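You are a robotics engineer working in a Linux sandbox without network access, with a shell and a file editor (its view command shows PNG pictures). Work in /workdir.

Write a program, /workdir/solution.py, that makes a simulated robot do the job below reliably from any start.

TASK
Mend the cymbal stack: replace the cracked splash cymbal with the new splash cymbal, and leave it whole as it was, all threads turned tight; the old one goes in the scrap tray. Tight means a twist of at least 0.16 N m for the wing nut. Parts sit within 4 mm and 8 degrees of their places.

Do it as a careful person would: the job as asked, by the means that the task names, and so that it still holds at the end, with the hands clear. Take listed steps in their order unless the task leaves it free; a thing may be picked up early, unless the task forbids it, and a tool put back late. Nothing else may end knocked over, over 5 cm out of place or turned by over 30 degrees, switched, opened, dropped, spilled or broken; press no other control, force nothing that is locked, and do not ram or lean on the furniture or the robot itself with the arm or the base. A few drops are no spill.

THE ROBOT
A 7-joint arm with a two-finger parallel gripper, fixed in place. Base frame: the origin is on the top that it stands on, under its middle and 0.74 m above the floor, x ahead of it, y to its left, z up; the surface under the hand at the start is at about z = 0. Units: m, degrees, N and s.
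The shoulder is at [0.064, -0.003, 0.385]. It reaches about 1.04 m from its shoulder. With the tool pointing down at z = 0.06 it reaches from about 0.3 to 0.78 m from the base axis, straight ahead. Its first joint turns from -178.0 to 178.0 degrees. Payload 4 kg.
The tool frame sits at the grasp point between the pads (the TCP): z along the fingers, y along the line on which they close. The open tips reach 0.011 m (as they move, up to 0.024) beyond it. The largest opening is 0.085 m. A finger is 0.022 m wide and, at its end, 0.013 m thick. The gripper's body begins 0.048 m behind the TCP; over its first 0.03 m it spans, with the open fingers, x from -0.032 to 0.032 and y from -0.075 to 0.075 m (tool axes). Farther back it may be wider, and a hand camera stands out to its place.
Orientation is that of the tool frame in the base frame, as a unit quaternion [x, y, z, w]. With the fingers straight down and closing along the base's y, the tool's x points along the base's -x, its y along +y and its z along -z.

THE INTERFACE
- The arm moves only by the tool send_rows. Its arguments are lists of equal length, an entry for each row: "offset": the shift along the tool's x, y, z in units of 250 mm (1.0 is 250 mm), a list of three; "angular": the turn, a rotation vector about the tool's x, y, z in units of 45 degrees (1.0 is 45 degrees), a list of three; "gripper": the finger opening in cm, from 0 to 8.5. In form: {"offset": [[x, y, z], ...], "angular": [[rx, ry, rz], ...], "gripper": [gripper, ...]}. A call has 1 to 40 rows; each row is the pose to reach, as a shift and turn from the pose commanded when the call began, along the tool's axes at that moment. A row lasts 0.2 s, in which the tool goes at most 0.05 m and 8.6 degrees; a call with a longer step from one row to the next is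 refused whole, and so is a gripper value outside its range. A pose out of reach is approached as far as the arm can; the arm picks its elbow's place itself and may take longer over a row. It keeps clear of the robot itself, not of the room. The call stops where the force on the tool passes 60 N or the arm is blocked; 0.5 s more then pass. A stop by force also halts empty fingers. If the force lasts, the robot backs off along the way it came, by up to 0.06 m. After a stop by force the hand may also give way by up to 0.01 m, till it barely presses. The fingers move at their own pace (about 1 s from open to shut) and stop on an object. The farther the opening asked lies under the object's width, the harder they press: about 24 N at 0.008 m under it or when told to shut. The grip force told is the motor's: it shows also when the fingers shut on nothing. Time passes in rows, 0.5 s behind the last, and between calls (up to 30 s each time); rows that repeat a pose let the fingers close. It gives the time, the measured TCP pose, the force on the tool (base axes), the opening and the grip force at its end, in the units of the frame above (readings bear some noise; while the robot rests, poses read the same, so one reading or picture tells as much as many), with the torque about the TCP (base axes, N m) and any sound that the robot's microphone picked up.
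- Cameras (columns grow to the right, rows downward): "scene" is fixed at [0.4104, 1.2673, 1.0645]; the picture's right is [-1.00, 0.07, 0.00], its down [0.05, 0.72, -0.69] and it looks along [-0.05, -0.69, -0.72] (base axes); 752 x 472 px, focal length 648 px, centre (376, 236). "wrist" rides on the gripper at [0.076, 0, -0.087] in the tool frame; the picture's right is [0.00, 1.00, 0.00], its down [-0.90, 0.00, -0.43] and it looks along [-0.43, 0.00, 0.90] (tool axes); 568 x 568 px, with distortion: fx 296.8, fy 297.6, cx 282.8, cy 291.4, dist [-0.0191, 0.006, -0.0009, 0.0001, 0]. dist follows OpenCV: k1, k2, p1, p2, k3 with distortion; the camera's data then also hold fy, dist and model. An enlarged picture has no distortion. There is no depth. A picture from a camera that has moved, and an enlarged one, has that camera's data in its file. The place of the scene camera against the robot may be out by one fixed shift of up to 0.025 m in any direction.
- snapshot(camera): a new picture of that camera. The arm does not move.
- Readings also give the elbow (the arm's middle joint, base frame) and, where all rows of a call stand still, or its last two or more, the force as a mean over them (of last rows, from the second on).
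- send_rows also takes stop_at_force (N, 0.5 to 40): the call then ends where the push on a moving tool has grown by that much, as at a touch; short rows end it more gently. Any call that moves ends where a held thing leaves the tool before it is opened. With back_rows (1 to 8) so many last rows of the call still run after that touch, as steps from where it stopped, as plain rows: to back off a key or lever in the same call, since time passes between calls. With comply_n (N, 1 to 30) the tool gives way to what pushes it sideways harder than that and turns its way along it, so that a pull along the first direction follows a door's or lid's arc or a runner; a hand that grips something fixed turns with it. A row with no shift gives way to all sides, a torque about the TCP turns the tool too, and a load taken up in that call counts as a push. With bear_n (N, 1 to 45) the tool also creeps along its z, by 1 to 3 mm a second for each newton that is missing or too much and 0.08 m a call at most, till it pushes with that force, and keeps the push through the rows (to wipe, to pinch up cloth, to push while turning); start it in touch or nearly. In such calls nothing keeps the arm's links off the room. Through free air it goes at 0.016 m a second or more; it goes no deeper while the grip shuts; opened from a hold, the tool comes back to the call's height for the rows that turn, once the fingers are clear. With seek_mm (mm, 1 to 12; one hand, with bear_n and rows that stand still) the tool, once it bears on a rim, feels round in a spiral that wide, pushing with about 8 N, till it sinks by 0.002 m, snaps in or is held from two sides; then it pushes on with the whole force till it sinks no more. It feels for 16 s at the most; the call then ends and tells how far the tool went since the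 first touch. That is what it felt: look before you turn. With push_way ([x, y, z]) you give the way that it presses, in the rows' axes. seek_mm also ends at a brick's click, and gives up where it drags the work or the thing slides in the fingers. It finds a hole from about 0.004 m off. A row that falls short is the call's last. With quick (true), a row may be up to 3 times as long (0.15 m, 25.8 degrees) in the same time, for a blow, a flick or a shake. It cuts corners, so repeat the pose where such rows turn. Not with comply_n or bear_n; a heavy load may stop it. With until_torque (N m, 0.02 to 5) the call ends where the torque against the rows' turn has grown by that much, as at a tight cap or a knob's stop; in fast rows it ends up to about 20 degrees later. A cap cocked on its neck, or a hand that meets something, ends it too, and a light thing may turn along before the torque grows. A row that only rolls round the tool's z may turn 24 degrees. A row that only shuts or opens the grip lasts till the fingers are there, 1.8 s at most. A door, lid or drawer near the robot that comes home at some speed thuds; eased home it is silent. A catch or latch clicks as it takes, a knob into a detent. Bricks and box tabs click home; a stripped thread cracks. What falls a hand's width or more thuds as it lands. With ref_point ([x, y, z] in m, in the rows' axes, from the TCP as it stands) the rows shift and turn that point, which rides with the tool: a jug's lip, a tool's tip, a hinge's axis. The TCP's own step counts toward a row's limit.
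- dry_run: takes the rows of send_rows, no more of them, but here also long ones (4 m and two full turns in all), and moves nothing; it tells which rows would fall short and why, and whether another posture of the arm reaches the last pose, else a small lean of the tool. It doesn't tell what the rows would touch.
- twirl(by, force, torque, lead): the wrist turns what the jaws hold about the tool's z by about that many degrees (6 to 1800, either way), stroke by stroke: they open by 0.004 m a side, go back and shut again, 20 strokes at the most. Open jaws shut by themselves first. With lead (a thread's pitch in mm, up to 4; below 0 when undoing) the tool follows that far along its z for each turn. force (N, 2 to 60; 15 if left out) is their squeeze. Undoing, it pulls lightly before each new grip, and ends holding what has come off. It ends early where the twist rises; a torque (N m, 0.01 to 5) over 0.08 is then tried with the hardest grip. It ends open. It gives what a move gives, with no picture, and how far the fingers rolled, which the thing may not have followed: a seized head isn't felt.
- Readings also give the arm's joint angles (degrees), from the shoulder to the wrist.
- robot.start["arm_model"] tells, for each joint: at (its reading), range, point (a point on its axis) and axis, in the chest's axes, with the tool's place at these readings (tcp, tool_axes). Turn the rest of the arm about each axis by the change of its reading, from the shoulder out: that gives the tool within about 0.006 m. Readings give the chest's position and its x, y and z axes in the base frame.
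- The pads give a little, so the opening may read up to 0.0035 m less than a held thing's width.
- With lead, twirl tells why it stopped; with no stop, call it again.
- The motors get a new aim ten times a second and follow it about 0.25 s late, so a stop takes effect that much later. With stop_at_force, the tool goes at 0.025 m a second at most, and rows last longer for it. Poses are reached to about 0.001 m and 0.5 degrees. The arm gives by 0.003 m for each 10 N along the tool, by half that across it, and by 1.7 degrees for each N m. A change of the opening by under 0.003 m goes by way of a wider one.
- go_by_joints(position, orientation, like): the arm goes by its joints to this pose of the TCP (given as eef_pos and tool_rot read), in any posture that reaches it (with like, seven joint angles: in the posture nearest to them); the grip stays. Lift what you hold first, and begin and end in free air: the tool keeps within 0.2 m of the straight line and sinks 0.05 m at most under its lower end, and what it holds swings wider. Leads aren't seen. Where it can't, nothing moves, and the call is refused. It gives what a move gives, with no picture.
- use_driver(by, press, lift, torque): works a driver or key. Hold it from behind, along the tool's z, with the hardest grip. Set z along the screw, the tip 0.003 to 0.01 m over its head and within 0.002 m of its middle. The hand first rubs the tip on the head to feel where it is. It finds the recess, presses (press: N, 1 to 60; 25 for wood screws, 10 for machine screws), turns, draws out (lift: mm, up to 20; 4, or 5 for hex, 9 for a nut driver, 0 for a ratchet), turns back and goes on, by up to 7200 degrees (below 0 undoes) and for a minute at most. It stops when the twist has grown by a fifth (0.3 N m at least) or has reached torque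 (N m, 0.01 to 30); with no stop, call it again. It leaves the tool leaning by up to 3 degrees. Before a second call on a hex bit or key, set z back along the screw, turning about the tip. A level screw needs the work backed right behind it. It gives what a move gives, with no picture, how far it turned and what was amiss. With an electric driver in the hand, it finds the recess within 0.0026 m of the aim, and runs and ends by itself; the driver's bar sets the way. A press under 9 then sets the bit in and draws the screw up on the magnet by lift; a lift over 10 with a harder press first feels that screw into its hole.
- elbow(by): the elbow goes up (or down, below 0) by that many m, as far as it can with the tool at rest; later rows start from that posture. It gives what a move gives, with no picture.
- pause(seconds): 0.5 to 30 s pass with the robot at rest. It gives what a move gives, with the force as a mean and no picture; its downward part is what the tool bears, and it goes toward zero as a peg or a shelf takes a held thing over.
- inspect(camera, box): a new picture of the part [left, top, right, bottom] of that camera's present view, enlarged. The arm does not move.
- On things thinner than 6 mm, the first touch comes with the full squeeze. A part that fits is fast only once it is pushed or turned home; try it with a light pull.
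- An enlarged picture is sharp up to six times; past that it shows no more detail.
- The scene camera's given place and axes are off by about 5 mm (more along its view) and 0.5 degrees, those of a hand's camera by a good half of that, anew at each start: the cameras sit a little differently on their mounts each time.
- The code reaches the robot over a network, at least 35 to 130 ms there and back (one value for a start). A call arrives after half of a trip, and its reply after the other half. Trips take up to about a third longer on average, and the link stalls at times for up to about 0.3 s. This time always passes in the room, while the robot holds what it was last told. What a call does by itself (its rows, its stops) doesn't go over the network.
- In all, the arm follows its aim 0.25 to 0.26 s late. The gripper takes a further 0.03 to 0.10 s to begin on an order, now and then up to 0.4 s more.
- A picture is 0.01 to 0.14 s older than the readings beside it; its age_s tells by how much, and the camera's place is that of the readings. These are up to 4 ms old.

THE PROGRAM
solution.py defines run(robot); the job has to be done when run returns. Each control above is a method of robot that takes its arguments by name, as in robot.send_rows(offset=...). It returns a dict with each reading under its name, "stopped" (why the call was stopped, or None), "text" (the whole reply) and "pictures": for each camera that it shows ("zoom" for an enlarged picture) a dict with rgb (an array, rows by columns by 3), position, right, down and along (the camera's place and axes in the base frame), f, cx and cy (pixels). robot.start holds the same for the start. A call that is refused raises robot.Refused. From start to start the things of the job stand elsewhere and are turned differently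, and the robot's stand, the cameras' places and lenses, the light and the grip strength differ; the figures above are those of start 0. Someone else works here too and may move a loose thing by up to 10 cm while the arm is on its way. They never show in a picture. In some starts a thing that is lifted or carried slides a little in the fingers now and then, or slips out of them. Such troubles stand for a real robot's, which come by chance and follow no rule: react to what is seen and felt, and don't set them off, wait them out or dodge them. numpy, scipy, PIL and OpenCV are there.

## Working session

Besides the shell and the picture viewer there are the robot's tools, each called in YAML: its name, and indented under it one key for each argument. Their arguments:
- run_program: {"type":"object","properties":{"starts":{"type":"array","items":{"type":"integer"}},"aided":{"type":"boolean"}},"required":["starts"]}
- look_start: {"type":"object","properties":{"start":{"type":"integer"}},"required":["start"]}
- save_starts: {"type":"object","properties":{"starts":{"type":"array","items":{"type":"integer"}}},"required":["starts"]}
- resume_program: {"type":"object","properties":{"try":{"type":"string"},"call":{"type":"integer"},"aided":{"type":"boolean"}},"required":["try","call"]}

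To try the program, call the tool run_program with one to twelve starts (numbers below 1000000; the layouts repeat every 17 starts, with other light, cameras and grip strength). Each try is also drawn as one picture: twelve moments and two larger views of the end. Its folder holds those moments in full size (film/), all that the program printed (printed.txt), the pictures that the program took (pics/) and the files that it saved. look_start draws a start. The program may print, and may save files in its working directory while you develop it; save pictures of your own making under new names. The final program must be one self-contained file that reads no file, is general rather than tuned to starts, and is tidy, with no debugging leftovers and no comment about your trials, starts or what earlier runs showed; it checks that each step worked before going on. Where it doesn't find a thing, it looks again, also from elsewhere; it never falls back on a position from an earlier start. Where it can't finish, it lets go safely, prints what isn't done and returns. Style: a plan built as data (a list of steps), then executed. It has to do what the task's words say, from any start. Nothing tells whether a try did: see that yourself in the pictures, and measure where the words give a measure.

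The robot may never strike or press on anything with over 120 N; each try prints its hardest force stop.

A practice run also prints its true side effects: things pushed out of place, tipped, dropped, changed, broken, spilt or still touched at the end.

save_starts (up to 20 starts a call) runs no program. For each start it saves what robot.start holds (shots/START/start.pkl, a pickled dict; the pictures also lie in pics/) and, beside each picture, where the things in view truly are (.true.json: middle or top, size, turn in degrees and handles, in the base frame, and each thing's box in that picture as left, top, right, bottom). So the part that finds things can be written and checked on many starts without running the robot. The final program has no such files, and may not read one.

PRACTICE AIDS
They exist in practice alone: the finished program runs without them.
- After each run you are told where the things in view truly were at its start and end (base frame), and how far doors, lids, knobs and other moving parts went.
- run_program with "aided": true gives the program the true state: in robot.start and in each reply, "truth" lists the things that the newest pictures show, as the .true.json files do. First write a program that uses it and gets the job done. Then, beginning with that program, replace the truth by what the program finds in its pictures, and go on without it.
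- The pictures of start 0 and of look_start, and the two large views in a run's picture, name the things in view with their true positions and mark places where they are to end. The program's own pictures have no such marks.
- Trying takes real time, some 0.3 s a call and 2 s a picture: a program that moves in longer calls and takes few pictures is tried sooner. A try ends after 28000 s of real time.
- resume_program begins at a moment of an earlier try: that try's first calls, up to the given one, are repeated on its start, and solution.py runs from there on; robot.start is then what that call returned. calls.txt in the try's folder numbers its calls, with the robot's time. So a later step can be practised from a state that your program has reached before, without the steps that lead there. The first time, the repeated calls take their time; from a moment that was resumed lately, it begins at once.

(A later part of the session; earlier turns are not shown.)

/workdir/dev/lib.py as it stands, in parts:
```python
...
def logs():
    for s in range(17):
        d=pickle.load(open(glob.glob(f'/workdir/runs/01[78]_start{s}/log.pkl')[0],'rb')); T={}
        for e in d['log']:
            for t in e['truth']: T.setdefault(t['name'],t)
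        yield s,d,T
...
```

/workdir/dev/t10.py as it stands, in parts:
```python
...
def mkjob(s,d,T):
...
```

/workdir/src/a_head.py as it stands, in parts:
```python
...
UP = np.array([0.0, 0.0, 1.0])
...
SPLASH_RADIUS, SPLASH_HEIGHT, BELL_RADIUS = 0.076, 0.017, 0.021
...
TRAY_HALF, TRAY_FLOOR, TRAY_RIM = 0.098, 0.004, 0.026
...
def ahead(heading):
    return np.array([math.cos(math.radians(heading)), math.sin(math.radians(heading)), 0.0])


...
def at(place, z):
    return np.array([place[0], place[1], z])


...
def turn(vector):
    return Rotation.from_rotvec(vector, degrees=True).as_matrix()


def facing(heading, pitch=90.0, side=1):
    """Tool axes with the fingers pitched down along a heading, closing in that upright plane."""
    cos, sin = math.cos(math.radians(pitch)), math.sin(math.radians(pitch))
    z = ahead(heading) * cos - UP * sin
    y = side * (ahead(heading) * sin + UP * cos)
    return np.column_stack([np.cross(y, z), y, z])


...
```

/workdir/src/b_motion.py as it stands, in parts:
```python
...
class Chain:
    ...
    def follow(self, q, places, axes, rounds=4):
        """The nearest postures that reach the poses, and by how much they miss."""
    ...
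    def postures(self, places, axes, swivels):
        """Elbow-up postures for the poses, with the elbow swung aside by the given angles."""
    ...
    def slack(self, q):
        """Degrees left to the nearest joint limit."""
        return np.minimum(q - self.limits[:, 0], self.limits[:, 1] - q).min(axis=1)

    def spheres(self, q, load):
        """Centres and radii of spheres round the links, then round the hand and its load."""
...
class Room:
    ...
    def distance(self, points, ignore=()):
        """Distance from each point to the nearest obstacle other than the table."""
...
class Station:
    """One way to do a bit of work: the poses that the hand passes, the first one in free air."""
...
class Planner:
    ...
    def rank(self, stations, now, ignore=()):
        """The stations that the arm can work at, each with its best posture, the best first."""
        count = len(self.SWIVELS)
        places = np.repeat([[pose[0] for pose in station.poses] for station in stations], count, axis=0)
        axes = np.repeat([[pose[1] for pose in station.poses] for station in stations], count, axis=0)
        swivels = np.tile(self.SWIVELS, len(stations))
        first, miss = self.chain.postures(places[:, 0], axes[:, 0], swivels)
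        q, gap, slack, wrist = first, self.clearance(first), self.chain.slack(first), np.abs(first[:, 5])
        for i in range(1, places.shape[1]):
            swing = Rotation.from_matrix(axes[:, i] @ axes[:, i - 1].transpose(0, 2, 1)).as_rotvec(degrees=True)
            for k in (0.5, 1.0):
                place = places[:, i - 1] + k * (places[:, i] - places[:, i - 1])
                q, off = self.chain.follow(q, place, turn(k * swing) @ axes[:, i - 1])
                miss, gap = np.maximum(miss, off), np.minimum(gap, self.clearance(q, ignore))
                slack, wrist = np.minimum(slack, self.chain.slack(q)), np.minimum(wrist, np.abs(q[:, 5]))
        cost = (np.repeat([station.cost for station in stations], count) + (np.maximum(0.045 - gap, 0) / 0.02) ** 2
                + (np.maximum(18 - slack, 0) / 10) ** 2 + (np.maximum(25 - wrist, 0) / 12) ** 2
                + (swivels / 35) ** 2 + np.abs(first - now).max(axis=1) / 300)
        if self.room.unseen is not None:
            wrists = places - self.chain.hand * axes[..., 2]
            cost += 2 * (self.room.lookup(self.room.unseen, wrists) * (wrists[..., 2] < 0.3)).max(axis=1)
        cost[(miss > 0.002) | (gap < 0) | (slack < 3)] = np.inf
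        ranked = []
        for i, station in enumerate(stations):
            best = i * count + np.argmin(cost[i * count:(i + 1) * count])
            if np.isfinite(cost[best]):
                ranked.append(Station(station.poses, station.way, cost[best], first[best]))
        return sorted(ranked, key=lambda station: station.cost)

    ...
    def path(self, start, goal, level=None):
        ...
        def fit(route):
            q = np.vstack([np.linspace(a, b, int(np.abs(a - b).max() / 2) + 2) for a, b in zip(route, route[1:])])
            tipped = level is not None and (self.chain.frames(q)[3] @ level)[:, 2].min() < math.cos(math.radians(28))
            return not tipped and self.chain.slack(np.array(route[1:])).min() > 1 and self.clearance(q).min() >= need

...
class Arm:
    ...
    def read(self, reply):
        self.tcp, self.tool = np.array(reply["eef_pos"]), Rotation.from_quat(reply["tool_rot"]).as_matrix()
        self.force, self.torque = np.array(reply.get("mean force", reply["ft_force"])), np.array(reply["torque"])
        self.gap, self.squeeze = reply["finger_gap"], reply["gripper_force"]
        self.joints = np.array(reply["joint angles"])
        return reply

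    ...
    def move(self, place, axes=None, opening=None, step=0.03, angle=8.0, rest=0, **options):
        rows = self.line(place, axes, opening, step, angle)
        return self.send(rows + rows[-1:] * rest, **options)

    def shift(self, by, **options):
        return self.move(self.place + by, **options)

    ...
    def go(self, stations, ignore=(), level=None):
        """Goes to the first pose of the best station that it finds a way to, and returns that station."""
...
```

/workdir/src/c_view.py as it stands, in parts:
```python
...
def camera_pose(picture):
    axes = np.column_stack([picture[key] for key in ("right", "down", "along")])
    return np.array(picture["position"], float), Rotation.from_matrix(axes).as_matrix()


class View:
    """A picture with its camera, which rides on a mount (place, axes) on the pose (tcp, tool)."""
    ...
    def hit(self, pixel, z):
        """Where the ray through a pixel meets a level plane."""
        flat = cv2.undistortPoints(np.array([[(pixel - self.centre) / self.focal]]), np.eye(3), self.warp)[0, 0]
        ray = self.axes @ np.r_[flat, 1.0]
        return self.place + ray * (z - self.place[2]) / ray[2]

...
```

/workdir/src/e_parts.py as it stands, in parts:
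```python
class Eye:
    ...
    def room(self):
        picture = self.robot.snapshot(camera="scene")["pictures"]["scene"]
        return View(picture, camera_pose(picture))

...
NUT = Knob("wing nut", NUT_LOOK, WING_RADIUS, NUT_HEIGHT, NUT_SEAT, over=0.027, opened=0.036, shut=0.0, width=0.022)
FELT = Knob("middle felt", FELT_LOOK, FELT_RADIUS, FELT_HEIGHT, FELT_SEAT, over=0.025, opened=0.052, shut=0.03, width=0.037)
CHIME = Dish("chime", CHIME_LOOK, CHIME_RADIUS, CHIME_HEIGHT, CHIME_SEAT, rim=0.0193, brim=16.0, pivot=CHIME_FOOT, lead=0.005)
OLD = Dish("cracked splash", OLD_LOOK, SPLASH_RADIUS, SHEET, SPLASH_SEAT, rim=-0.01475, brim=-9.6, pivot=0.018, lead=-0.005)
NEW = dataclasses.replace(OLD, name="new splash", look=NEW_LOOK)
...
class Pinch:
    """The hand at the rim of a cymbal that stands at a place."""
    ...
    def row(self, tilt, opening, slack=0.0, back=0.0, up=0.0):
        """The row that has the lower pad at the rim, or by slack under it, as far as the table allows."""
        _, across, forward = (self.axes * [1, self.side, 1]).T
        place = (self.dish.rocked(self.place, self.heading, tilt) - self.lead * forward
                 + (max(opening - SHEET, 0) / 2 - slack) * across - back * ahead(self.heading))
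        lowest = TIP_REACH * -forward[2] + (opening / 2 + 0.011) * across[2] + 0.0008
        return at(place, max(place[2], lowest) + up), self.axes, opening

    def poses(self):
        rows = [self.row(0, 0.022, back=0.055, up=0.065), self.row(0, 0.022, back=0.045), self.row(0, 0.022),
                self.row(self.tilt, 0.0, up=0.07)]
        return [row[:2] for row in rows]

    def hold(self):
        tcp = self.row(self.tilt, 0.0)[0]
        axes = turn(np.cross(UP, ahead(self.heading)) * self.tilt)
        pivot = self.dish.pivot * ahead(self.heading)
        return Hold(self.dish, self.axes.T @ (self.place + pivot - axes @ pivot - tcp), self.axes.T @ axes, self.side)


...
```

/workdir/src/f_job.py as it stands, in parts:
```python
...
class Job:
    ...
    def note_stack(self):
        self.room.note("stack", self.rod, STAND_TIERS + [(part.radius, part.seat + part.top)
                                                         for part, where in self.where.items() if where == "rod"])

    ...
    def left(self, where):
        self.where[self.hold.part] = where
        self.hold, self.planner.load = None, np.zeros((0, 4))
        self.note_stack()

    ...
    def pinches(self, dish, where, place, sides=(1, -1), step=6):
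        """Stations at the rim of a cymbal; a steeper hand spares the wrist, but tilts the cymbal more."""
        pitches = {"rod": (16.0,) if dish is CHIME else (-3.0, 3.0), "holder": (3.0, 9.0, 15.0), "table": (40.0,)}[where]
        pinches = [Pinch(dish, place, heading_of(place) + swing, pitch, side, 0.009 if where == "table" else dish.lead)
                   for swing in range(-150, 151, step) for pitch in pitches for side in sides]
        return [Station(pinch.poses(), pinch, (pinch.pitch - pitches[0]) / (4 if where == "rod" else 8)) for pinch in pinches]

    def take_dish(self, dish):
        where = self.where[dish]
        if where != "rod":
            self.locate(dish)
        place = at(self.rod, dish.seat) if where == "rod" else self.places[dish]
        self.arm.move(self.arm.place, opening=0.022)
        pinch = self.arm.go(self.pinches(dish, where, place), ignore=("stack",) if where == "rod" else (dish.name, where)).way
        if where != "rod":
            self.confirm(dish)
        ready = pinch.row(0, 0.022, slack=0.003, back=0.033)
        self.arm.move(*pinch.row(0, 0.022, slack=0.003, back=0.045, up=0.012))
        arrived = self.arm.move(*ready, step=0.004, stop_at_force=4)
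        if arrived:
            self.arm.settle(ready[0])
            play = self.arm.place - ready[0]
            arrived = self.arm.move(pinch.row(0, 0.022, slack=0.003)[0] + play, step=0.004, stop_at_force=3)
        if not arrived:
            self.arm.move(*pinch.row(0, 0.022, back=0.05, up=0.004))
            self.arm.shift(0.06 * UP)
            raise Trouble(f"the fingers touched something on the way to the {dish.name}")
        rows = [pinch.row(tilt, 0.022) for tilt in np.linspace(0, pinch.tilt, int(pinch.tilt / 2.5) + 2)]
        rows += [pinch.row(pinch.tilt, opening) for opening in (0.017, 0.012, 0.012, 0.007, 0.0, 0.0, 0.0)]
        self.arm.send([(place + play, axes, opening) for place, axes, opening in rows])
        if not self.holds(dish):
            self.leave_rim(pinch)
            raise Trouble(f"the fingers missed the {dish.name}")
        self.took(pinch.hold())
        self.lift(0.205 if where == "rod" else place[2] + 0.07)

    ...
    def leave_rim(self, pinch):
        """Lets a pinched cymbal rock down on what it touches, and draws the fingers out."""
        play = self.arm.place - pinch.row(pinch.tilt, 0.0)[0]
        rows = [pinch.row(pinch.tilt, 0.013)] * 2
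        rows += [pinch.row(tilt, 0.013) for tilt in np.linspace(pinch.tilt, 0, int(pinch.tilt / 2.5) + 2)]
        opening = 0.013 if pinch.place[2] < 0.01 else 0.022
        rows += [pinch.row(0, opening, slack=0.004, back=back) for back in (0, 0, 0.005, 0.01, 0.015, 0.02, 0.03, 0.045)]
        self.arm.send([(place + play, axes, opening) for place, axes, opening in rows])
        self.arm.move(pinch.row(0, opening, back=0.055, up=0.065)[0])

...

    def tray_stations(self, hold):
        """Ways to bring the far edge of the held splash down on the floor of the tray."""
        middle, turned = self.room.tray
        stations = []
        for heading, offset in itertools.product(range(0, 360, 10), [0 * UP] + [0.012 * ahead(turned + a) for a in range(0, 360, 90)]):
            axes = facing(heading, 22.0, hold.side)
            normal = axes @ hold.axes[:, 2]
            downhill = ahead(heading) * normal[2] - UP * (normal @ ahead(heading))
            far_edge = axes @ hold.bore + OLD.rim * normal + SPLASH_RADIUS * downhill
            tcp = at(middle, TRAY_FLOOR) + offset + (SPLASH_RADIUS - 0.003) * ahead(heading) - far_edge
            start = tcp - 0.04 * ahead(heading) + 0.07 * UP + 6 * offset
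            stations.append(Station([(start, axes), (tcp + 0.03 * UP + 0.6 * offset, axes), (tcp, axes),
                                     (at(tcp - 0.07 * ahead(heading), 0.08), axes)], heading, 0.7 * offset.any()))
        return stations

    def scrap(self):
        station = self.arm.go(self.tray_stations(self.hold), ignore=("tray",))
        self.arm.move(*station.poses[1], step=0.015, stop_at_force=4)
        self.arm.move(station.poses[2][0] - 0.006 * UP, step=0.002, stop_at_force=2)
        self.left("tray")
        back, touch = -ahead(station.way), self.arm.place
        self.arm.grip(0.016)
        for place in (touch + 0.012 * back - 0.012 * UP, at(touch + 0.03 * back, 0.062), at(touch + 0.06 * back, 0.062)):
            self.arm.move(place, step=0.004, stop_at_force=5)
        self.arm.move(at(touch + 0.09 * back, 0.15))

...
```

View /workdir/v/m.png

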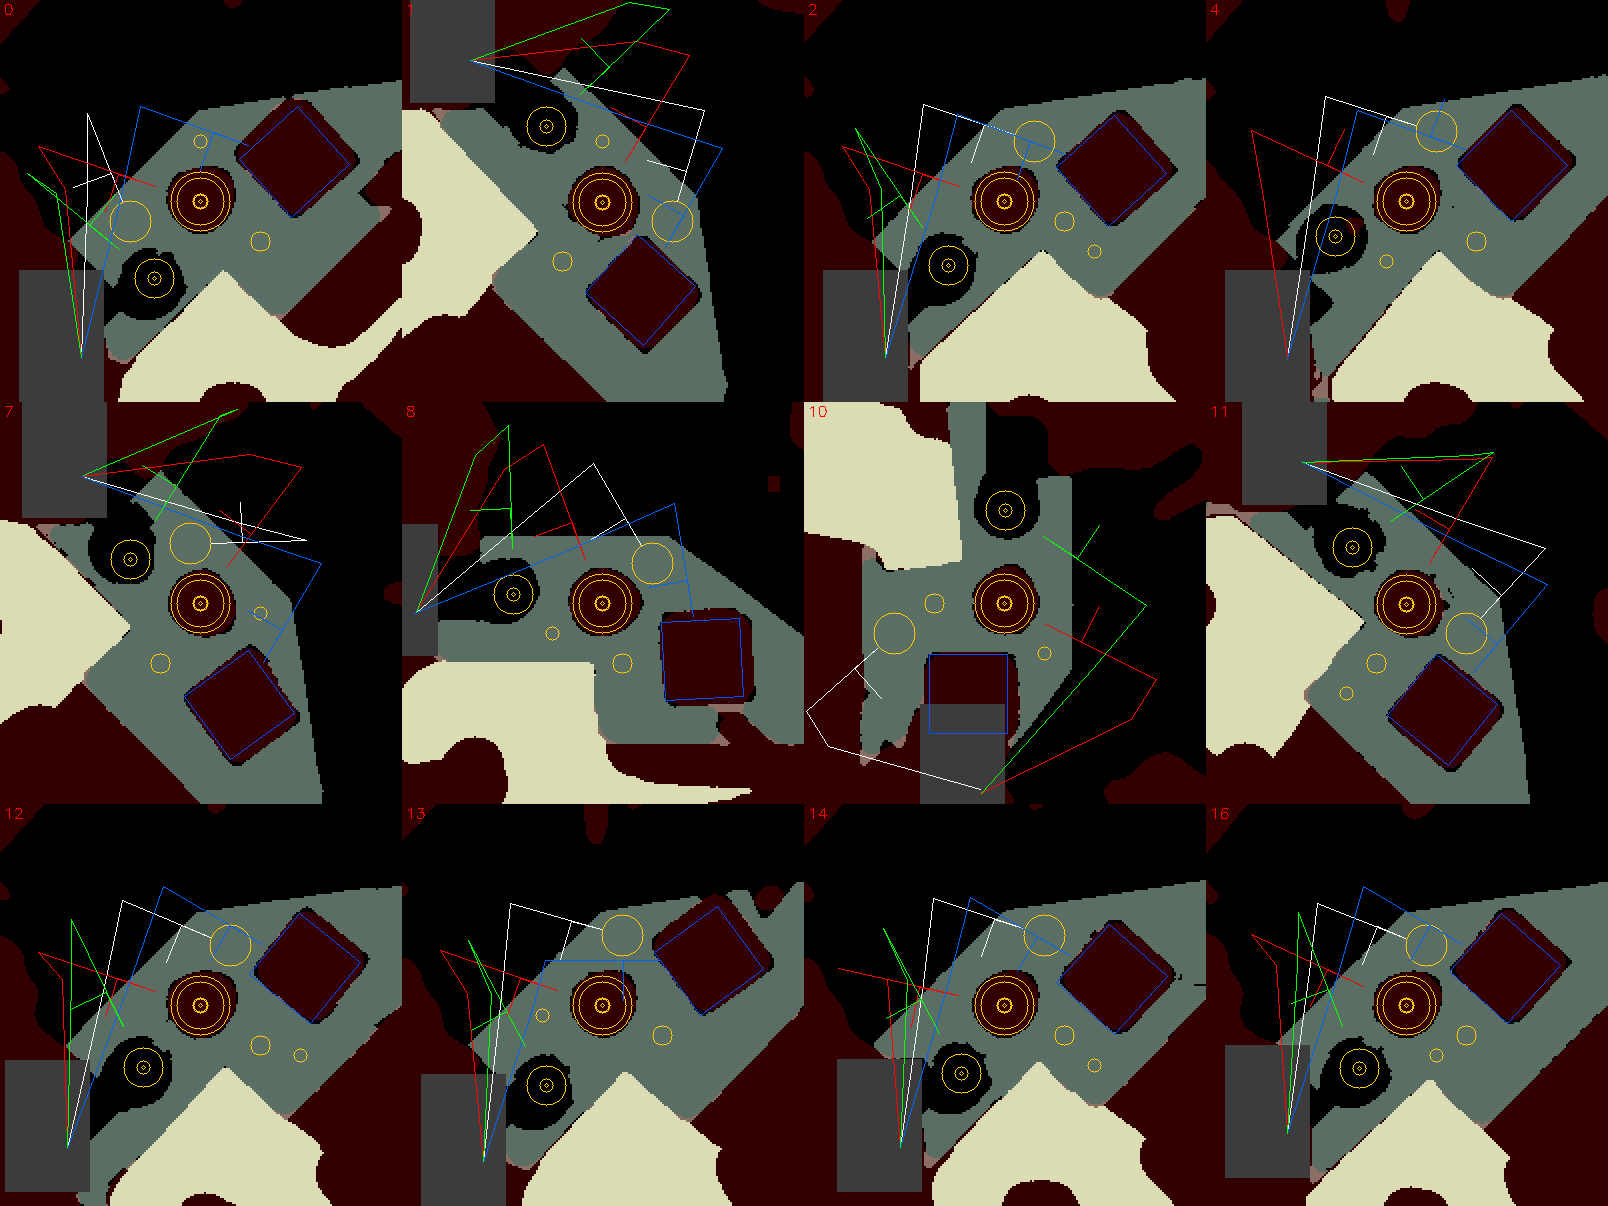

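```bash
cd /workdir && cat > dev/t13.py <<'E'
__name__='x'
exec(open('/workdir/dev/t11.py').read().split('ims=[]')[0])
def table(pl,stations,ignore,label,SW=(0,-12,12,-25,25,-40,40,-55,55)):
    for st in stations:
        best=None
        n=len(SW); q,miss=pl.chain.postures(np.array([st.poses[0][0]]*n),np.array([st.poses[0][1]]*n),np.array(SW))
        G=[];S=[];I=[]
        for k,(place,axes) in enumerate(st.poses):
            q,m=pl.chain.follow(q,np.array([place]*n),np.array([axes]*n),8); miss=np.maximum(miss,m)
            c,r,l=pl.chain.spheres(q,pl.load); g=np.minimum(pl.room.distance(c),c[...,2])-r
            if k: g[:,l:]=pl.room.distance(c[:,l:],ignore)-r[l:]
            G.append(g.min(1)); I.append(g.argmin(1)); S.append(pl.chain.slack(q))
        G,S,I=np.array(G),np.array(S),np.array(I)
        sc=np.minimum(G.min(0)*1000,S.min(0)*2)-1000*(miss>0.002); b=sc.argmax()
        if sc[b]>-25: print(label(st),'sw',SW[b],'gaps',[f'{g*1e3:.0f}@{i}' for g,i in zip(G[:,b],I[:,b])],'slack',S[:,b].min().round(),q[b].round())
for s,d,T in logs():
    if s==4:
        job=mkjob(s,d,T); pl=job.planner
        for p in (NUT,CHIME,FELT,OLD): job.where[p]='table'
        job.note_stack(); print(job.places[NEW],job.rod,pl.chain.limits)
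        sts=[]
        for pitch in (15,22):
          for h in range(-100,260,10):
            for side in (1,-1):
                p=Pinch(NEW,job.places[NEW],h,pitch,side,NEW.lead); sts.append(Station(p.poses(),p))
        table(pl,sts,(NEW.name,'holder'),lambda st:(st.way.heading,st.way.pitch,st.way.side))
    if s==10:
        job=mkjob(s,d,T); pl=job.planner; print(job.room.tray,T['scrap tray'])
        for p in (NUT,CHIME,FELT,OLD): job.where[p]='table'
        job.note_stack()
        h=Pinch(OLD,at(job.rod,OLD.seat),0,-3.0,1,OLD.lead).hold(); pl.load=OLD.spheres(h)
        table(pl,job.tray_stations(h),('tray',),lambda st:(st.way,st.poses[2][0].round(3)))
E
python3 dev/t13.py
```

```text
[0.18 0.3  0.08] [0.36 0.39 0.  ] [[-175.  175.]
 [-126.  126.]
 [-175.  175.]
 [   2.  145.]
 [-175.  175.]
 [-117.  117.]
 [-175.  175.]]
(-60, 15, 1) sw -12 gaps ['-1@1', '1@1', '2@1', '-0@1'] slack -6.0 [100.  76.  12.  61.  19. 112. -65.]
(-60, 15, -1) sw -12 gaps ['-1@1', '1@1', '2@1', '-0@1'] slack -6.0 [100.  76.  12.  61.  19. 112. 115.]
(-50, 15, 1) sw 12 gaps ['6@1', '6@1', '16@1', '18@1'] slack -2.0 [ 95.  74. -12.  69.  37. 112. -79.]
(-50, 15, -1) sw 12 gaps ['6@1', '6@1', '16@1', '18@1'] slack -2.0 [ 95.  74. -12.  69.  37. 112. 101.]
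(-40, 15, 1) sw 25 gaps ['7@1', '7@1', '19@1', '24@1'] slack -0.0 [ 93.  74. -25.  77.  47. 112. -87.]
(-40, 15, -1) sw 25 gaps ['7@1', '7@1', '19@1', '24@1'] slack -0.0 [ 93.  74. -25.  77.  47. 112.  93.]
(-30, 15, 1) sw 40 gaps ['15@1', '13@1', '28@1', '35@1'] slack -3.0 [ 90.  77. -39.  86.  56. 117. -96.]
(-30, 15, -1) sw 40 gaps ['15@1', '13@1', '28@1', '35@1'] slack -3.0 [ 90.  77. -39.  86.  56. 117.  84.]
(-20, 15, 1) sw 40 gaps ['2@1', '1@1', '16@1', '22@1'] slack 2.0 [ 94.  75. -38.  95.  59. 113. -99.]
(-20, 15, -1) sw 40 gaps ['2@1', '1@1', '16@1', '22@1'] slack 2.0 [ 94.  75. -38.  95.  59. 113.  81.]
(-10, 15, 1) sw -55 gaps ['20@1', '14@1', '9@1', '16@1'] slack 16.0 [158.  81.  55. 106.   2.  61. -33.]
(-10, 15, -1) sw -55 gaps ['20@1', '11@20', '4@20', '16@1'] slack 16.0 [158.  81.  55. 106.   2.  61. 147.]
(0, 15, 1) sw -40 gaps ['9@21', '-6@21', '-6@21', '19@1'] slack 14.0 [159.  74.  43. 115.  19.  52. -51.]
(190, 15, -1) sw 0 gaps ['-2@21', '-19@20', '-16@20', '28@21'] slack -3.0 [ 37.  75.  -1.  65. -28. 111.  72.]
(-70, 22, 1) sw -25 gaps ['9@1', '11@1', '6@1', '0@1'] slack -5.0 [100.  74.  26.  61.   6. 110. -59.]
(-70, 22, -1) sw -25 gaps ['9@1', '11@1', '6@1', '0@1'] slack -5.0 [100.  74.  26.  61.   6. 110. 121.]
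(-60, 22, 1) sw 0 gaps ['12@1', '13@1', '18@1', '18@1'] slack 1.0 [ 95.  70.  -0.  67.  25. 107. -72.]
(-60, 22, -1) sw 0 gaps ['12@1', '13@1', '18@1', '18@1'] slack 1.0 [ 95.  70.  -0.  67.  25. 107. 108.]
(-50, 22, 1) sw 12 gaps ['9@1', '10@1', '19@1', '22@1'] slack 5.0 [ 94.  68. -12.  75.  35. 106. -79.]
(-50, 22, -1) sw 12 gaps ['9@1', '10@1', '19@1', '22@1'] slack 5.0 [ 94.  68. -12.  75.  35. 106. 101.]
(-40, 22, 1) sw 25 gaps ['13@1', '13@1', '25@1', '30@1'] slack 7.0 [ 91.  68. -26.  83.  45. 107. -86.]
(-40, 22, -1) sw 25 gaps ['13@1', '13@1', '25@1', '30@1'] slack 7.0 [ 91.  68. -26.  83.  45. 107.  94.]
(-30, 22, 1) sw 40 gaps ['21@1', '21@1', '35@1', '42@1'] slack 3.0 [ 87.  71. -41.  91.  56. 111. -96.]
(-30, 22, -1) sw 40 gaps ['21@1', '21@1', '35@1', '42@1'] slack 3.0 [ 87.  71. -41.  91.  56. 111.  84.]
(-20, 22, 1) sw 40 gaps ['10@1', '9@1', '23@1', '31@1'] slack 7.0 [ 91.  69. -40.  99.  58. 108. -98.]
(-20, 22, -1) sw 40 gaps ['10@1', '9@1', '23@1', '31@1'] slack 7.0 [ 91.  69. -40.  99.  58. 108.  82.]
(-10, 22, 1) sw -55 gaps ['21@1', '15@1', '8@1', '16@1'] slack 15.0 [158.  75.  58. 111.  -1.  56. -28.]
(-10, 22, -1) sw -55 gaps ['21@1', '11@20', '4@20', '16@1'] slack 15.0 [158.  75.  58. 111.  -1.  56. 152.]
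(0, 22, 1) sw 55 gaps ['4@1', '-3@21', '-3@21', '29@1'] slack 2.0 [  92.   75.  -53.  117.   68.  114. -111.]
(0, 22, -1) sw -55 gaps ['-4@20', '-21@20', '-21@20', '18@22'] slack 7.0 [166.  76.  58. 120.   0.  45. 153.]
(10, 22, 1) sw -25 gaps ['-17@21', '-17@21', '-17@21', '9@11'] slack 16.0 [158.  62.  34. 129.  40.  43. -70.]
(190, 22, 1) sw -40 gaps ['-10@20', '-21@21', '-23@21', '7@23'] slack -8.0 [ 57.  74.  41.  72. -47. 120. -86.]
(190, 22, -1) sw 25 gaps ['0@21', '-22@20', '-12@20', '33@21'] slack 9.0 [ 25.  72. -27.  70. -10.  99.  56.]
(array([0.03, 0.25]), 0) {'name': 'scrap tray', 'top': [0.03, 0.24, 0.004], 'size': [0.19, 0.19], 'yaw': 90.0}
(0, array([-0.02,  0.24,  0.08])) sw 0 gaps ['-20@42', '-24@51', '-18@1', '-10@36'] slack 25.0 [150.  75.  -1.  88.  28.  84. -82.]
(0, array([-0.02,  0.26,  0.08])) sw -25 gaps ['11@1', '-21@38', '-9@36', '-9@36'] slack 13.0 [162.  77.  21.  87.  12.  79. -64.]
(10, array([-0.02,  0.25,  0.08])) sw -25 gaps ['31@39', '-21@38', '-18@14', '-10@36'] slack 5.0 [170.  75.  20.  95.  15.  71. -67.]
(150, array([0.09, 0.22, 0.08])) sw 0 gaps ['-16@27', '-21@30', '-17@33', '-7@54'] slack 17.0 [  7.  74.  -0. 118. -40.  59. -82.]
(150, array([0.08, 0.23, 0.08])) sw -40 gaps ['29@29', '-21@30', '-20@14', '-11@49'] slack 13.0 [ 42.  85.  41. 121. -64.  96. -52.]
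(160, array([0.08, 0.23, 0.08])) sw -25 gaps ['-16@27', '-22@47', '-17@33', '-6@48'] slack 20.0 [ 35.  76.  25. 114. -53.  82. -68.]
(160, array([0.09, 0.23, 0.08])) sw -25 gaps ['-16@27', '-22@47', '-17@33', '-6@48'] slack 23.0 [ 33.  75.  23. 112. -51.  81. -70.]
(160, array([0.08, 0.24, 0.08])) sw -25 gaps ['29@29', '-21@30', '-12@32', '-6@48'] slack 21.0 [ 40.  77.  29. 113. -57.  86. -66.]
(170, array([0.08, 0.24, 0.08])) sw 25 gaps ['-17@26', '-24@47', '-12@32', '-6@48'] slack 28.0 [   9.   76.  -22.  105.  -15.   61. -112.]
(170, array([0.1 , 0.24, 0.08])) sw 0 gaps ['-17@26', '-24@47', '-12@32', '-0@48'] slack 30.0 [ 24.  73.  -1. 103. -33.  71. -93.]
(170, array([0.08, 0.25, 0.08])) sw 12 gaps ['31@29', '-21@30', '-12@32', '-6@48'] slack 29.0 [ 21.  73.  -7. 104. -30.  67. -97.]
(170, array([0.08, 0.22, 0.08])) sw 0 gaps ['-20@26', '-24@47', '-17@33', '-6@48'] slack 24.0 [ 21.  73.  -3. 106. -31.  67. -93.]
(180, array([0.08, 0.24, 0.08])) sw 25 gaps ['-20@26', '-24@47', '-12@32', '-6@48'] slack 35.0 [  17.   77.  -22.   97.  -12.   68. -115.]
(180, array([0.1 , 0.24, 0.08])) sw 40 gaps ['-20@26', '-24@47', '-12@32', '6@47'] slack 38.0 [   8.   83.  -37.   95.    3.   69. -130.]
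(180, array([0.08, 0.26, 0.08])) sw 40 gaps ['35@29', '-21@30', '-9@32', '4@48'] slack 37.0 [  12.   81.  -33.   96.   -2.   67. -126.]
(180, array([0.07, 0.24, 0.08])) sw 55 gaps ['-23@27', '-24@47', '-12@32', '-6@48'] slack 26.0 [   4.   87.  -46.   99.   13.   66. -141.]
(180, array([0.08, 0.23, 0.08])) sw 12 gaps ['-20@26', '-24@47', '-13@33', '-6@48'] slack 30.0 [  22.   75.  -14.   99.  -19.   70. -106.]
(190, array([0.08, 0.25, 0.08])) sw 40 gaps ['-20@26', '-24@47', '-12@32', '6@47'] slack 42.0 [  18.   83.  -36.   89.    3.   75. -129.]
(190, array([0.1 , 0.25, 0.08])) sw -55 gaps ['-20@26', '-24@47', '-12@32', '6@47'] slack -2.0 [ 69.  87.  50.  89. -57. 113. -67.]
(190, array([0.08, 0.27, 0.08])) sw -40 gaps ['40@28', '-21@30', '-3@31', '8@47'] slack 5.0 [ 66.  82.  41.  90. -54. 106. -73.]
(190, array([0.07, 0.25, 0.08])) sw 12 gaps ['-20@26', '-24@47', '-12@32', '2@31'] slack 34.0 [  36.   74.   -7.   92.  -24.   77. -103.]
(190, array([0.08, 0.24, 0.08])) sw -12 gaps ['-20@42', '-24@47', '-12@32', '-1@48'] slack 32.0 [ 46.  74.  10.  92. -34.  85. -90.]
(200, array([0.08, 0.26, 0.08])) sw -12 gaps ['-20@26', '-22@47', '-4@32', '9@47'] slack 25.0 [ 55.  76.  13.  83. -34.  92. -91.]
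(200, array([0.09, 0.26, 0.08])) sw 55 gaps ['-12@26', '-22@47', '-4@32', '10@47'] slack 22.0 [  20.   90.  -51.   79.   17.   86. -140.]
(200, array([0.08, 0.28, 0.08])) sw -55 gaps ['45@24', '-20@30', '-3@31', '13@30'] slack -8.0 [ 77.  89.  54.  82. -59. 118. -69.]
(200, array([0.07, 0.26, 0.08])) sw 0 gaps ['-20@26', '-22@47', '-4@32', '9@31'] slack 29.0 [ 51.  75.   4.  85. -29.  88. -97.]
(200, array([0.08, 0.25, 0.08])) sw 12 gaps ['-20@42', '-24@47', '-12@32', '6@47'] slack 34.0 [  38.   77.  -13.   84.  -14.   83. -109.]
(210, array([0.08, 0.27, 0.08])) sw 0 gaps ['-20@26', '-21@30', '-3@31', '18@30'] slack 24.0 [  54.   78.    1.   75.  -23.   93. -100.]
(210, array([0.09, 0.27, 0.08])) sw 25 gaps ['-11@25', '-21@30', '-3@31', '21@47'] slack 18.0 [  40.   82.  -25.   73.   -2.   91. -118.]
(210, array([0.08, 0.28, 0.08])) sw 40 gaps ['32@21', '-13@30', '-2@31', '22@29'] slack 21.0 [  37.   85.  -36.   72.    5.   90. -127.]
(210, array([0.06, 0.27, 0.08])) sw 25 gaps ['-20@26', '-21@30', '-3@31', '11@30'] slack 29.0 [  44.   80.  -21.   76.   -7.   88. -115.]
(210, array([0.08, 0.26, 0.08])) sw 25 gaps ['-20@42', '-24@47', '-6@54', '11@47'] slack 29.0 [  39.   81.  -25.   77.   -2.   88. -118.]
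(220, array([0.07, 0.28, 0.08])) sw 40 gaps ['-20@26', '-21@30', '-3@31', '8@21'] slack 21.0 [  43.   86.  -37.   67.    9.   96. -126.]
(220, array([0.08, 0.28, 0.08])) sw -12 gaps ['-13@25', '-21@30', '-3@31', '17@21'] slack 9.0 [ 65.  80.  10.  67. -25. 102. -95.]
(220, array([0.07, 0.29, 0.08])) sw 12 gaps ['13@16', '-11@29', '5@47', '2@21'] slack 10.0 [  57.   81.  -10.   65.  -13.   99. -108.]
(220, array([0.06, 0.28, 0.08])) sw -25 gaps ['-20@26', '-21@30', '-3@31', '0@21'] slack 10.0 [ 75.  82.  27.  70. -39. 107. -85.]
(220, array([0.07, 0.27, 0.08])) sw -25 gaps ['-20@42', '-24@47', '-7@54', '16@21'] slack 13.0 [ 72.  81.  24.  72. -35. 104. -85.]
(230, array([0.07, 0.28, 0.08])) sw 25 gaps ['-20@26', '-14@30', '-1@54', '-17@21'] slack 15.0 [  57.   84.  -23.   61.    1.  102. -115.]
(230, array([0.08, 0.28, 0.08])) sw -25 gaps ['-10@25', '-14@30', '-1@54', '-15@21'] slack 3.0 [ 76.  83.  22.  61. -31. 110. -87.]
(230, array([0.05, 0.28, 0.08])) sw 0 gaps ['-20@26', '-14@30', '-1@54', '-20@21'] slack 14.0 [ 70.  81.   3.  63. -19. 103. -99.]
(230, array([0.07, 0.27, 0.08])) sw -12 gaps ['-20@42', '-24@54', '-8@54', '-14@21'] slack 13.0 [ 72.  81.  12.  65. -24. 104. -93.]
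(240, array([0.06, 0.29, 0.08])) sw -40 gaps ['-16@26', '-11@46', '-12@11', '-21@13'] slack -1.0 [ 89.  88.  39.  57. -40. 118. -79.]
(240, array([0.07, 0.29, 0.08])) sw 40 gaps ['-4@24', '-11@46', '-2@54', '-18@21'] slack 4.0 [  58.   90.  -39.   53.   16.  109. -121.]
(260, array([0.04, 0.3 , 0.08])) sw 12 gaps ['-9@25', '-12@23', '-14@23', '-12@13'] slack 3.0 [  82.   87.  -11.   47.    2.  114. -101.]
(260, array([0.05, 0.3 , 0.08])) sw 12 gaps ['-8@24', '-11@46', '-14@23', '-22@13'] slack 2.0 [  81.   87.  -13.   46.    4.  115. -101.]
(270, array([0.04, 0.3 , 0.08])) sw 12 gaps ['-8@24', '-13@23', '-16@9', '-22@20'] slack 1.0 [ 87.  88. -13.  44.   8. 116. -98.]
(310, array([-0.  ,  0.28,  0.08])) sw 40 gaps ['-20@42', '-14@38', '-1@54', '-19@8'] slack -1.0 [ 104.   90.  -38.   53.   39.  118. -101.]
(310, array([-0.01,  0.28,  0.08])) sw 55 gaps ['-20@42', '-14@38', '-1@54', '-15@8'] slack -9.0 [ 102.   94.  -50.   51.   47.  123. -107.]
(320, array([-0.01,  0.28,  0.08])) sw 55 gaps ['-20@42', '-21@38', '-3@37', '-12@1'] slack -5.0 [ 104.   93.  -51.   58.   51.  122. -107.]
(320, array([0.  , 0.28, 0.08])) sw 40 gaps ['-20@42', '-21@38', '-3@37', '-19@1'] slack 2.0 [ 106.   89.  -40.   60.   44.  115. -101.]
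(320, array([-0.01,  0.29,  0.08])) sw 40 gaps ['-17@1', '-11@39', '-0@1', '-24@1'] slack -9.0 [ 108.   90.  -41.   55.   45.  118. -100.]
(330, array([-0.01,  0.27,  0.08])) sw -55 gaps ['-20@42', '-21@38', '-3@37', '1@1'] slack 16.0 [153.  90.  51.  67. -19. 101. -45.]
(330, array([-0.  ,  0.27,  0.08])) sw -55 gaps ['-16@41', '-21@38', '-3@37', '-2@1'] slack 19.0 [153.  89.  50.  69. -18.  98. -45.]
(330, array([-0.01,  0.28,  0.08])) sw 55 gaps ['-14@1', '-13@38', '-2@37', '-24@1'] slack -12.0 [ 108.   94.  -54.   62.   57.  123. -107.]
(330, array([-0.03,  0.27,  0.08])) sw -55 gaps ['-20@42', '-21@38', '-3@37', '3@1'] slack 6.0 [154.  91.  52.  65. -21. 103. -45.]
(340, array([-0.02,  0.26,  0.08])) sw -40 gaps ['-20@42', '-22@51', '-4@36', '1@37'] slack 17.0 [156.  84.  38.  74.  -7.  92. -52.]
(340, array([-0.01,  0.26,  0.08])) sw -55 gaps ['-16@41', '-22@51', '-4@36', '1@37'] slack 12.0 [161.  88.  50.  76. -16.  91. -43.]
(340, array([-0.02,  0.28,  0.08])) sw -40 gaps ['-14@1', '-20@38', '-3@37', '4@1'] slack 20.0 [154.  83.  36.  72.  -5.  92. -53.]
(340, array([-0.03,  0.26,  0.08])) sw -25 gaps ['-20@42', '-22@51', '-8@1', '-8@1'] slack 15.0 [151.  81.  25.  71.   2.  93. -62.]
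(350, array([-0.02,  0.25,  0.08])) sw -40 gaps ['-20@42', '-24@51', '-12@36', '-2@37'] slack 9.0 [165.  82.  38.  81.  -5.  84. -51.]
(350, array([-0.01,  0.25,  0.08])) sw -40 gaps ['-15@41', '-24@51', '-12@36', '-2@37'] slack 11.0 [164.  81.  36.  83.  -3.  82. -52.]
(350, array([-0.02,  0.27,  0.08])) sw -55 gaps ['30@1', '-21@38', '-3@37', '-2@37'] slack 6.0 [169.  87.  49.  80. -13.  87. -42.]
(350, array([-0.03,  0.25,  0.08])) sw -25 gaps ['-23@41', '-24@51', '-12@36', '-2@37'] slack 14.0 [158.  79.  25.  78.   5.  87. -61.]
```

```bash
cd /workdir && python3 - <<'E'
p='src/f_job.py'; s=open(p).read()
a=s.index("    def tray_stations(self"); b=s.index("        self.left(\"tray\")")
s=s[:a]+'''    def tray_stations(self, hold):
        """Ways to bring the far edge of the held splash down on the floor of the tray, from above or from a side."""
        middle, turned = self.room.tray
        stations = []
        for heading, offset in itertools.product(range(0, 360, 10), [0 * UP] + [0.014 * ahead(turned + a) for a in range(0, 360, 90)]):
            axes = facing(heading, 22.0, hold.side)
            normal = axes @ hold.axes[:, 2]
            downhill = ahead(heading) * normal[2] - UP * (normal @ ahead(heading))
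            far_edge = axes @ hold.bore + OLD.rim * normal + SPLASH_RADIUS * downhill
            tcp = at(middle, TRAY_FLOOR) + offset + (SPLASH_RADIUS - 0.003) * ahead(heading) - far_edge
            way = [tcp + 0.07 * UP - 0.03 * ahead(heading) + 5 * offset, tcp + 0.012 * UP + 2.5 * offset, tcp + 0.007 * UP,
                   at(tcp - 0.07 * ahead(heading), 0.08)]
            if offset @ ahead(heading) < 0.001:
                stations.append(Station([(place, axes) for place in way], heading, 1.5 * offset.any()))
        return stations

    def scrap(self):
        station = self.arm.go(self.tray_stations(self.hold), ignore=("tray",))
        self.arm.move(*station.poses[1], step=0.015, stop_at_force=3)
        self.arm.move(*station.poses[2], step=0.004, stop_at_force=2)
        self.arm.move(station.poses[2][0] - 0.013 * UP, step=0.002, stop_at_force=2)
'''+s[b:]
s=s.replace('"holder": (3.0, 9.0, 15.0)','"holder": (3.0, 9.0, 15.0, 21.0)')
open(p,'w').write(s)
p='src/b_motion.py'; s=open(p).read()
s=s.replace("(gap < 0) | (slack < 3)","(gap < -0.004) | (slack < 0)").replace("np.maximum(18 - slack, 0) / 10","np.maximum(15 - slack, 0) / 8").replace("self.chain.slack(np.array(route[1:])).min() > 1","self.chain.slack(np.array(route[1:])).min() >= 0")
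open(p,'w').write(s)
p='src/e_parts.py'; s=open(p).read()
s=s.replace("self.row(0, 0.022, back=0.055, up=0.065), self.row(0, 0.022, back=0.045)","self.row(0, 0.022, back=0.045, up=0.04), self.row(0, 0.022, back=0.04)")
open(p,'w').write(s)
p='src/f_job.py'; s=open(p).read()
s=s.replace("self.arm.move(*pinch.row(0, 0.022, slack=0.003, back=0.045, up=0.012))","self.arm.move(*pinch.row(0, 0.022, slack=0.003, back=0.04, up=0.012))")
s=s.replace("self.arm.move(*pinch.row(0, 0.022, back=0.05, up=0.004))\n            self.arm.shift(0.06 * UP)","self.arm.move(*pinch.row(0, 0.022, back=0.045, up=0.004))\n            self.arm.shift(0.04 * UP)")
s=s.replace("(0, 0, 0.005, 0.01, 0.015, 0.02, 0.03, 0.045)","(0, 0, 0.005, 0.01, 0.015, 0.02, 0.03, 0.04)").replace("back=0.055, up=0.065)[0])","back=0.045, up=0.04)[0])")
open(p,'w').write(s)
E
python3 dev/t12.py
```

```text
0  nut 0.5; chime 0.4 p16s-1; park 10.4 p40s-1; felt 1.3; old 3.4 p-3s-1; tray 0.5 ; new 6.4 p21s1; put 3.7 p-3s1; rechime 0.4 p40s-1; 18s
1  nut 0.6; chime 0.2 p16s-1; park 6.7 p40s-1; felt 1.0; old 0.8 p-3s-1; tray 2.9 ; new 0.9 p3s-1; put 0.5 p-3s-1; rechime 0.4 p40s-1; 16s
2  nut 1.1; chime 0.4 p16s-1; park 5.9 p40s-1; felt 1.4; old 3.4 p-3s-1; tray 3.1 ; new 3.2 p15s-1; put 3.4 p-3s-1; rechime 0.4 p40s-1; 12s
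3  nut 0.5; chime 0.4 p16s-1; park 7.0 p40s-1; felt 1.2; old 3.4 p-3s-1; tray 2.9 ; new 2.2 p9s-1; put 3.4 p-3s-1; rechime 0.4 p40s-1; 16s
4  nut 0.8; chime 0.4 p16s-1; park 6.0 p40s-1; felt 1.2; old 4.8 p-3s1; tray 3.2 ; new 6.0 p21s-1; put 5.5 p3s-1; rechime 0.4 p40s-1; 12s
5  nut 0.5; chime 0.2 p16s-1; park 6.3 p40s-1; felt 1.3; old 1.4 p-3s-1; tray 2.9 ; new 1.3 p3s-1; put 1.3 p-3s-1; rechime 0.4 p40s-1; 15s
6  nut 0.7; chime 0.2 p16s-1; park 11.3 p40s-1; felt 1.1; old 0.8 p-3s-1; tray 0.2 ; new 0.9 p3s-1; put 0.4 p-3s-1; rechime 6.5 p40s-1; 16s
7  nut 0.7; chime 0.2 p16s-1; park 11.5 p40s-1; felt 1.0; old 0.8 p-3s-1; tray 0.2 ; new 0.9 p3s-1; put 0.4 p-3s-1; rechime 6.0 p40s-1; 16s
8  nut 0.9; chime 0.2 p16s-1; park 5.3 p40s-1; felt 1.2; old 0.8 p-3s-1; tray 1.4 ; new 1.2 p3s-1; put 0.5 p-3s-1; rechime 0.4 p40s-1; 19s
9  nut 0.7; chime 0.4 p16s-1; park 5.9 p40s-1; felt 1.6; old 4.1 p3s1; tray 3.1 ; new 5.0 p21s-1; put 4.6 p3s-1; rechime 0.4 p40s-1; 18s
10  nut 0.5; chime 0.2 p16s-1; park 6.6 p40s-1; felt 2.0; old 0.8 p-3s-1; tray NONE; new 1.0 p3s-1; put 0.4 p-3s-1; rechime 3.6 p40s-1; 22s
11  nut 0.5; chime 0.2 p16s-1; park 4.8 p40s-1; felt 1.3; old 0.8 p-3s-1; tray 1.9 ; new 0.9 p3s-1; put 0.4 p-3s-1; rechime 0.4 p40s-1; 17s
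12  nut 0.5; chime 0.2 p16s-1; park 5.9 p40s-1; felt 1.4; old 1.4 p-3s-1; tray 2.9 ; new 2.0 p9s-1; put 1.4 p-3s-1; rechime 0.4 p40s-1; 17s
13  nut 0.5; chime 0.4 p16s-1; park 6.5 p40s-1; felt 0.6; old 3.4 p-3s-1; tray 2.8 ; new 2.2 p9s-1; put 3.4 p-3s-1; rechime 0.4 p40s-1; 19s
14  nut 0.5; chime 0.8 p16s-1; park 5.4 p40s-1; felt 1.2; old 4.8 p3s-1; tray 2.9 ; new 2.2 p9s-1; put 4.8 p3s-1; rechime 0.4 p40s-1; 13s
15  nut 1.1; chime 0.3 p16s-1; park 6.9 p40s-1; felt 1.2; old 2.3 p-3s-1; tray 2.9 ; new 2.5 p9s-1; put 2.3 p-3s-1; rechime 0.4 p40s-1; 11s
16  nut 0.5; chime 0.3 p16s-1; park 6.7 p40s-1; felt 1.0; old 2.3 p-3s-1; tray 2.9 ; new 1.5 p3s-1; put 2.3 p-3s-1; rechime 0.4 p40s-1; 13s
```

```bash
cd /workdir && cat > dev/t14.py <<'E'
__name__='x'
exec(open('/workdir/dev/t13.py').read().split('for s,d,T in logs()')[0])
for s,d,T in logs():
    if s==10:
        pic=pickle.load(open(f'/workdir/shots/{s}/start.pkl','rb'))['pictures']['scene']; v=View(pic,camera_pose(pic))
        k=752/960; c=np.array(T['cymbal stand']['centre']); R=turn(UP*T['cymbal stand']['yaw'])
        p=v.hit(np.array([1686-960,468])*k,-0.74); print('cab foot',R.T@(p-c*[1,1,0]))
        for z in (0,0.05,0.1,0.15,0.2): print(z,R.T@(v.hit(np.array([1768-960,150])*k,z)-c*[1,1,0]))
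        job=mkjob(s,d,T); pl=job.planner; print(job.room.tray[0]*1e3)
        for p in (NUT,CHIME,FELT,OLD): job.where[p]='table'
        job.note_stack()
        for side in (1,-1):
            h=Pinch(OLD,at(job.rod,OLD.seat),0,-3.0,side,OLD.lead).hold(); pl.load=OLD.spheres(h)
            table(pl,[x for x in job.tray_stations(h) if 180<x.way<240 and x.cost],('tray',),lambda st:(st.way,(st.poses[2][0]*1e3).round(0)))
E
python3 dev/t14.py
```

```text
cab foot [ 0.81 -0.12 -0.74]
0 [ 0.94 -0.08  0.  ]
0.05 [ 0.83 -0.11  0.05]
0.1 [ 0.72 -0.15  0.1 ]
0.15 [ 0.61 -0.18  0.15]
0.2 [ 0.5  -0.21  0.2 ]
[ 31.5 245. ]
(190, array([ 97., 254.,  89.])) sw -40 gaps ['-20@26', '-8@47', '-13@32', '6@47'] slack 8.0 [ 62.  81.  37.  89. -50. 103. -74.]
(190, array([ 83., 268.,  89.])) sw 40 gaps ['38@28', '5@30', '-10@31', '9@47'] slack 40.0 [  21.   82.  -34.   87.   -0.   75. -127.]
(200, array([ 94., 263.,  89.])) sw 40 gaps ['-20@26', '-8@47', '-10@31', '10@47'] slack 26.0 [  25.   85.  -38.   79.    6.   84. -129.]
(200, array([ 80., 277.,  89.])) sw -25 gaps ['42@28', '8@29', '-10@31', '13@30'] slack 11.0 [ 64.  79.  27.  81. -44. 101. -84.]
(210, array([ 90., 271.,  89.])) sw -40 gaps ['-14@25', '-8@47', '-10@31', '21@47'] slack 3.0 [ 72.  83.  37.  74. -45. 109. -78.]
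(210, array([ 76., 285.,  89.])) sw 40 gaps ['26@21', '9@21', '-2@47', '22@29'] slack 23.0 [  37.   85.  -36.   71.    4.   91. -127.]
(220, array([ 85., 278.,  89.])) sw 25 gaps ['-14@25', '-8@47', '-5@31', '19@21'] slack 15.0 [  48.   83.  -25.   66.    0.   97. -117.]
(220, array([ 71., 292.,  89.])) sw 55 gaps ['14@16', '-2@21', '0@30', '1@21'] slack 14.0 [  41.   92.  -50.   64.   18.  100. -134.]
(230, array([ 79., 285.,  89.])) sw -40 gaps ['-14@25', '-8@47', '-5@54', '-15@21'] slack 0.0 [ 82.  86.  37.  61. -40. 115. -80.]
(190, array([ 97., 254.,  89.])) sw -12 gaps ['-20@26', '-8@47', '-13@32', '6@47'] slack 22.0 [ 46.  75.  11.  88. -34.  88.  89.]
(190, array([ 83., 268.,  89.])) sw 40 gaps ['38@28', '5@30', '-10@31', '9@47'] slack 41.0 [ 21.  82. -34.  87.  -0.  75.  53.]
(200, array([ 94., 263.,  89.])) sw 0 gaps ['-20@26', '-8@47', '-10@31', '10@47'] slack 21.0 [ 45.  76.  -1.  80. -23.  89.  79.]
(200, array([ 80., 277.,  89.])) sw 25 gaps ['27@20', '8@29', '-10@31', '13@30'] slack 30.0 [ 36.  79. -21.  80. -10.  84.  64.]
(210, array([ 90., 271.,  89.])) sw -12 gaps ['-14@25', '-8@47', '-10@31', '21@47'] slack 14.0 [ 58.  78.  10.  73. -28.  98.  86.]
(210, array([ 76., 285.,  89.])) sw 25 gaps ['14@20', '-3@20', '-2@47', '16@20'] slack 22.0 [ 44.  81. -22.  72.  -7.  91.  63.]
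(220, array([ 85., 278.,  89.])) sw 12 gaps ['-14@25', '-8@47', '-5@31', '-4@20'] slack 14.0 [ 53.  81. -13.  66.  -9.  98.  71.]
(220, array([ 71., 292.,  89.])) sw 12 gaps ['14@15', '-1@20', '0@30', '-19@20'] slack 12.0 [ 57.  81. -10.  64. -13.  99.  72.]
(230, array([ 79., 285.,  89.])) sw 25 gaps ['-14@25', '-8@47', '-5@54', '-24@20'] slack 11.0 [ 55.  85. -25.  59.   3. 103.  65.]
(230, array([ 65., 299.,  89.])) sw -25 gaps ['-3@15', '-16@22', '-18@22', '-22@20'] slack -3.0 [ 79.  84.  26.  58. -35. 112.  92.]
```

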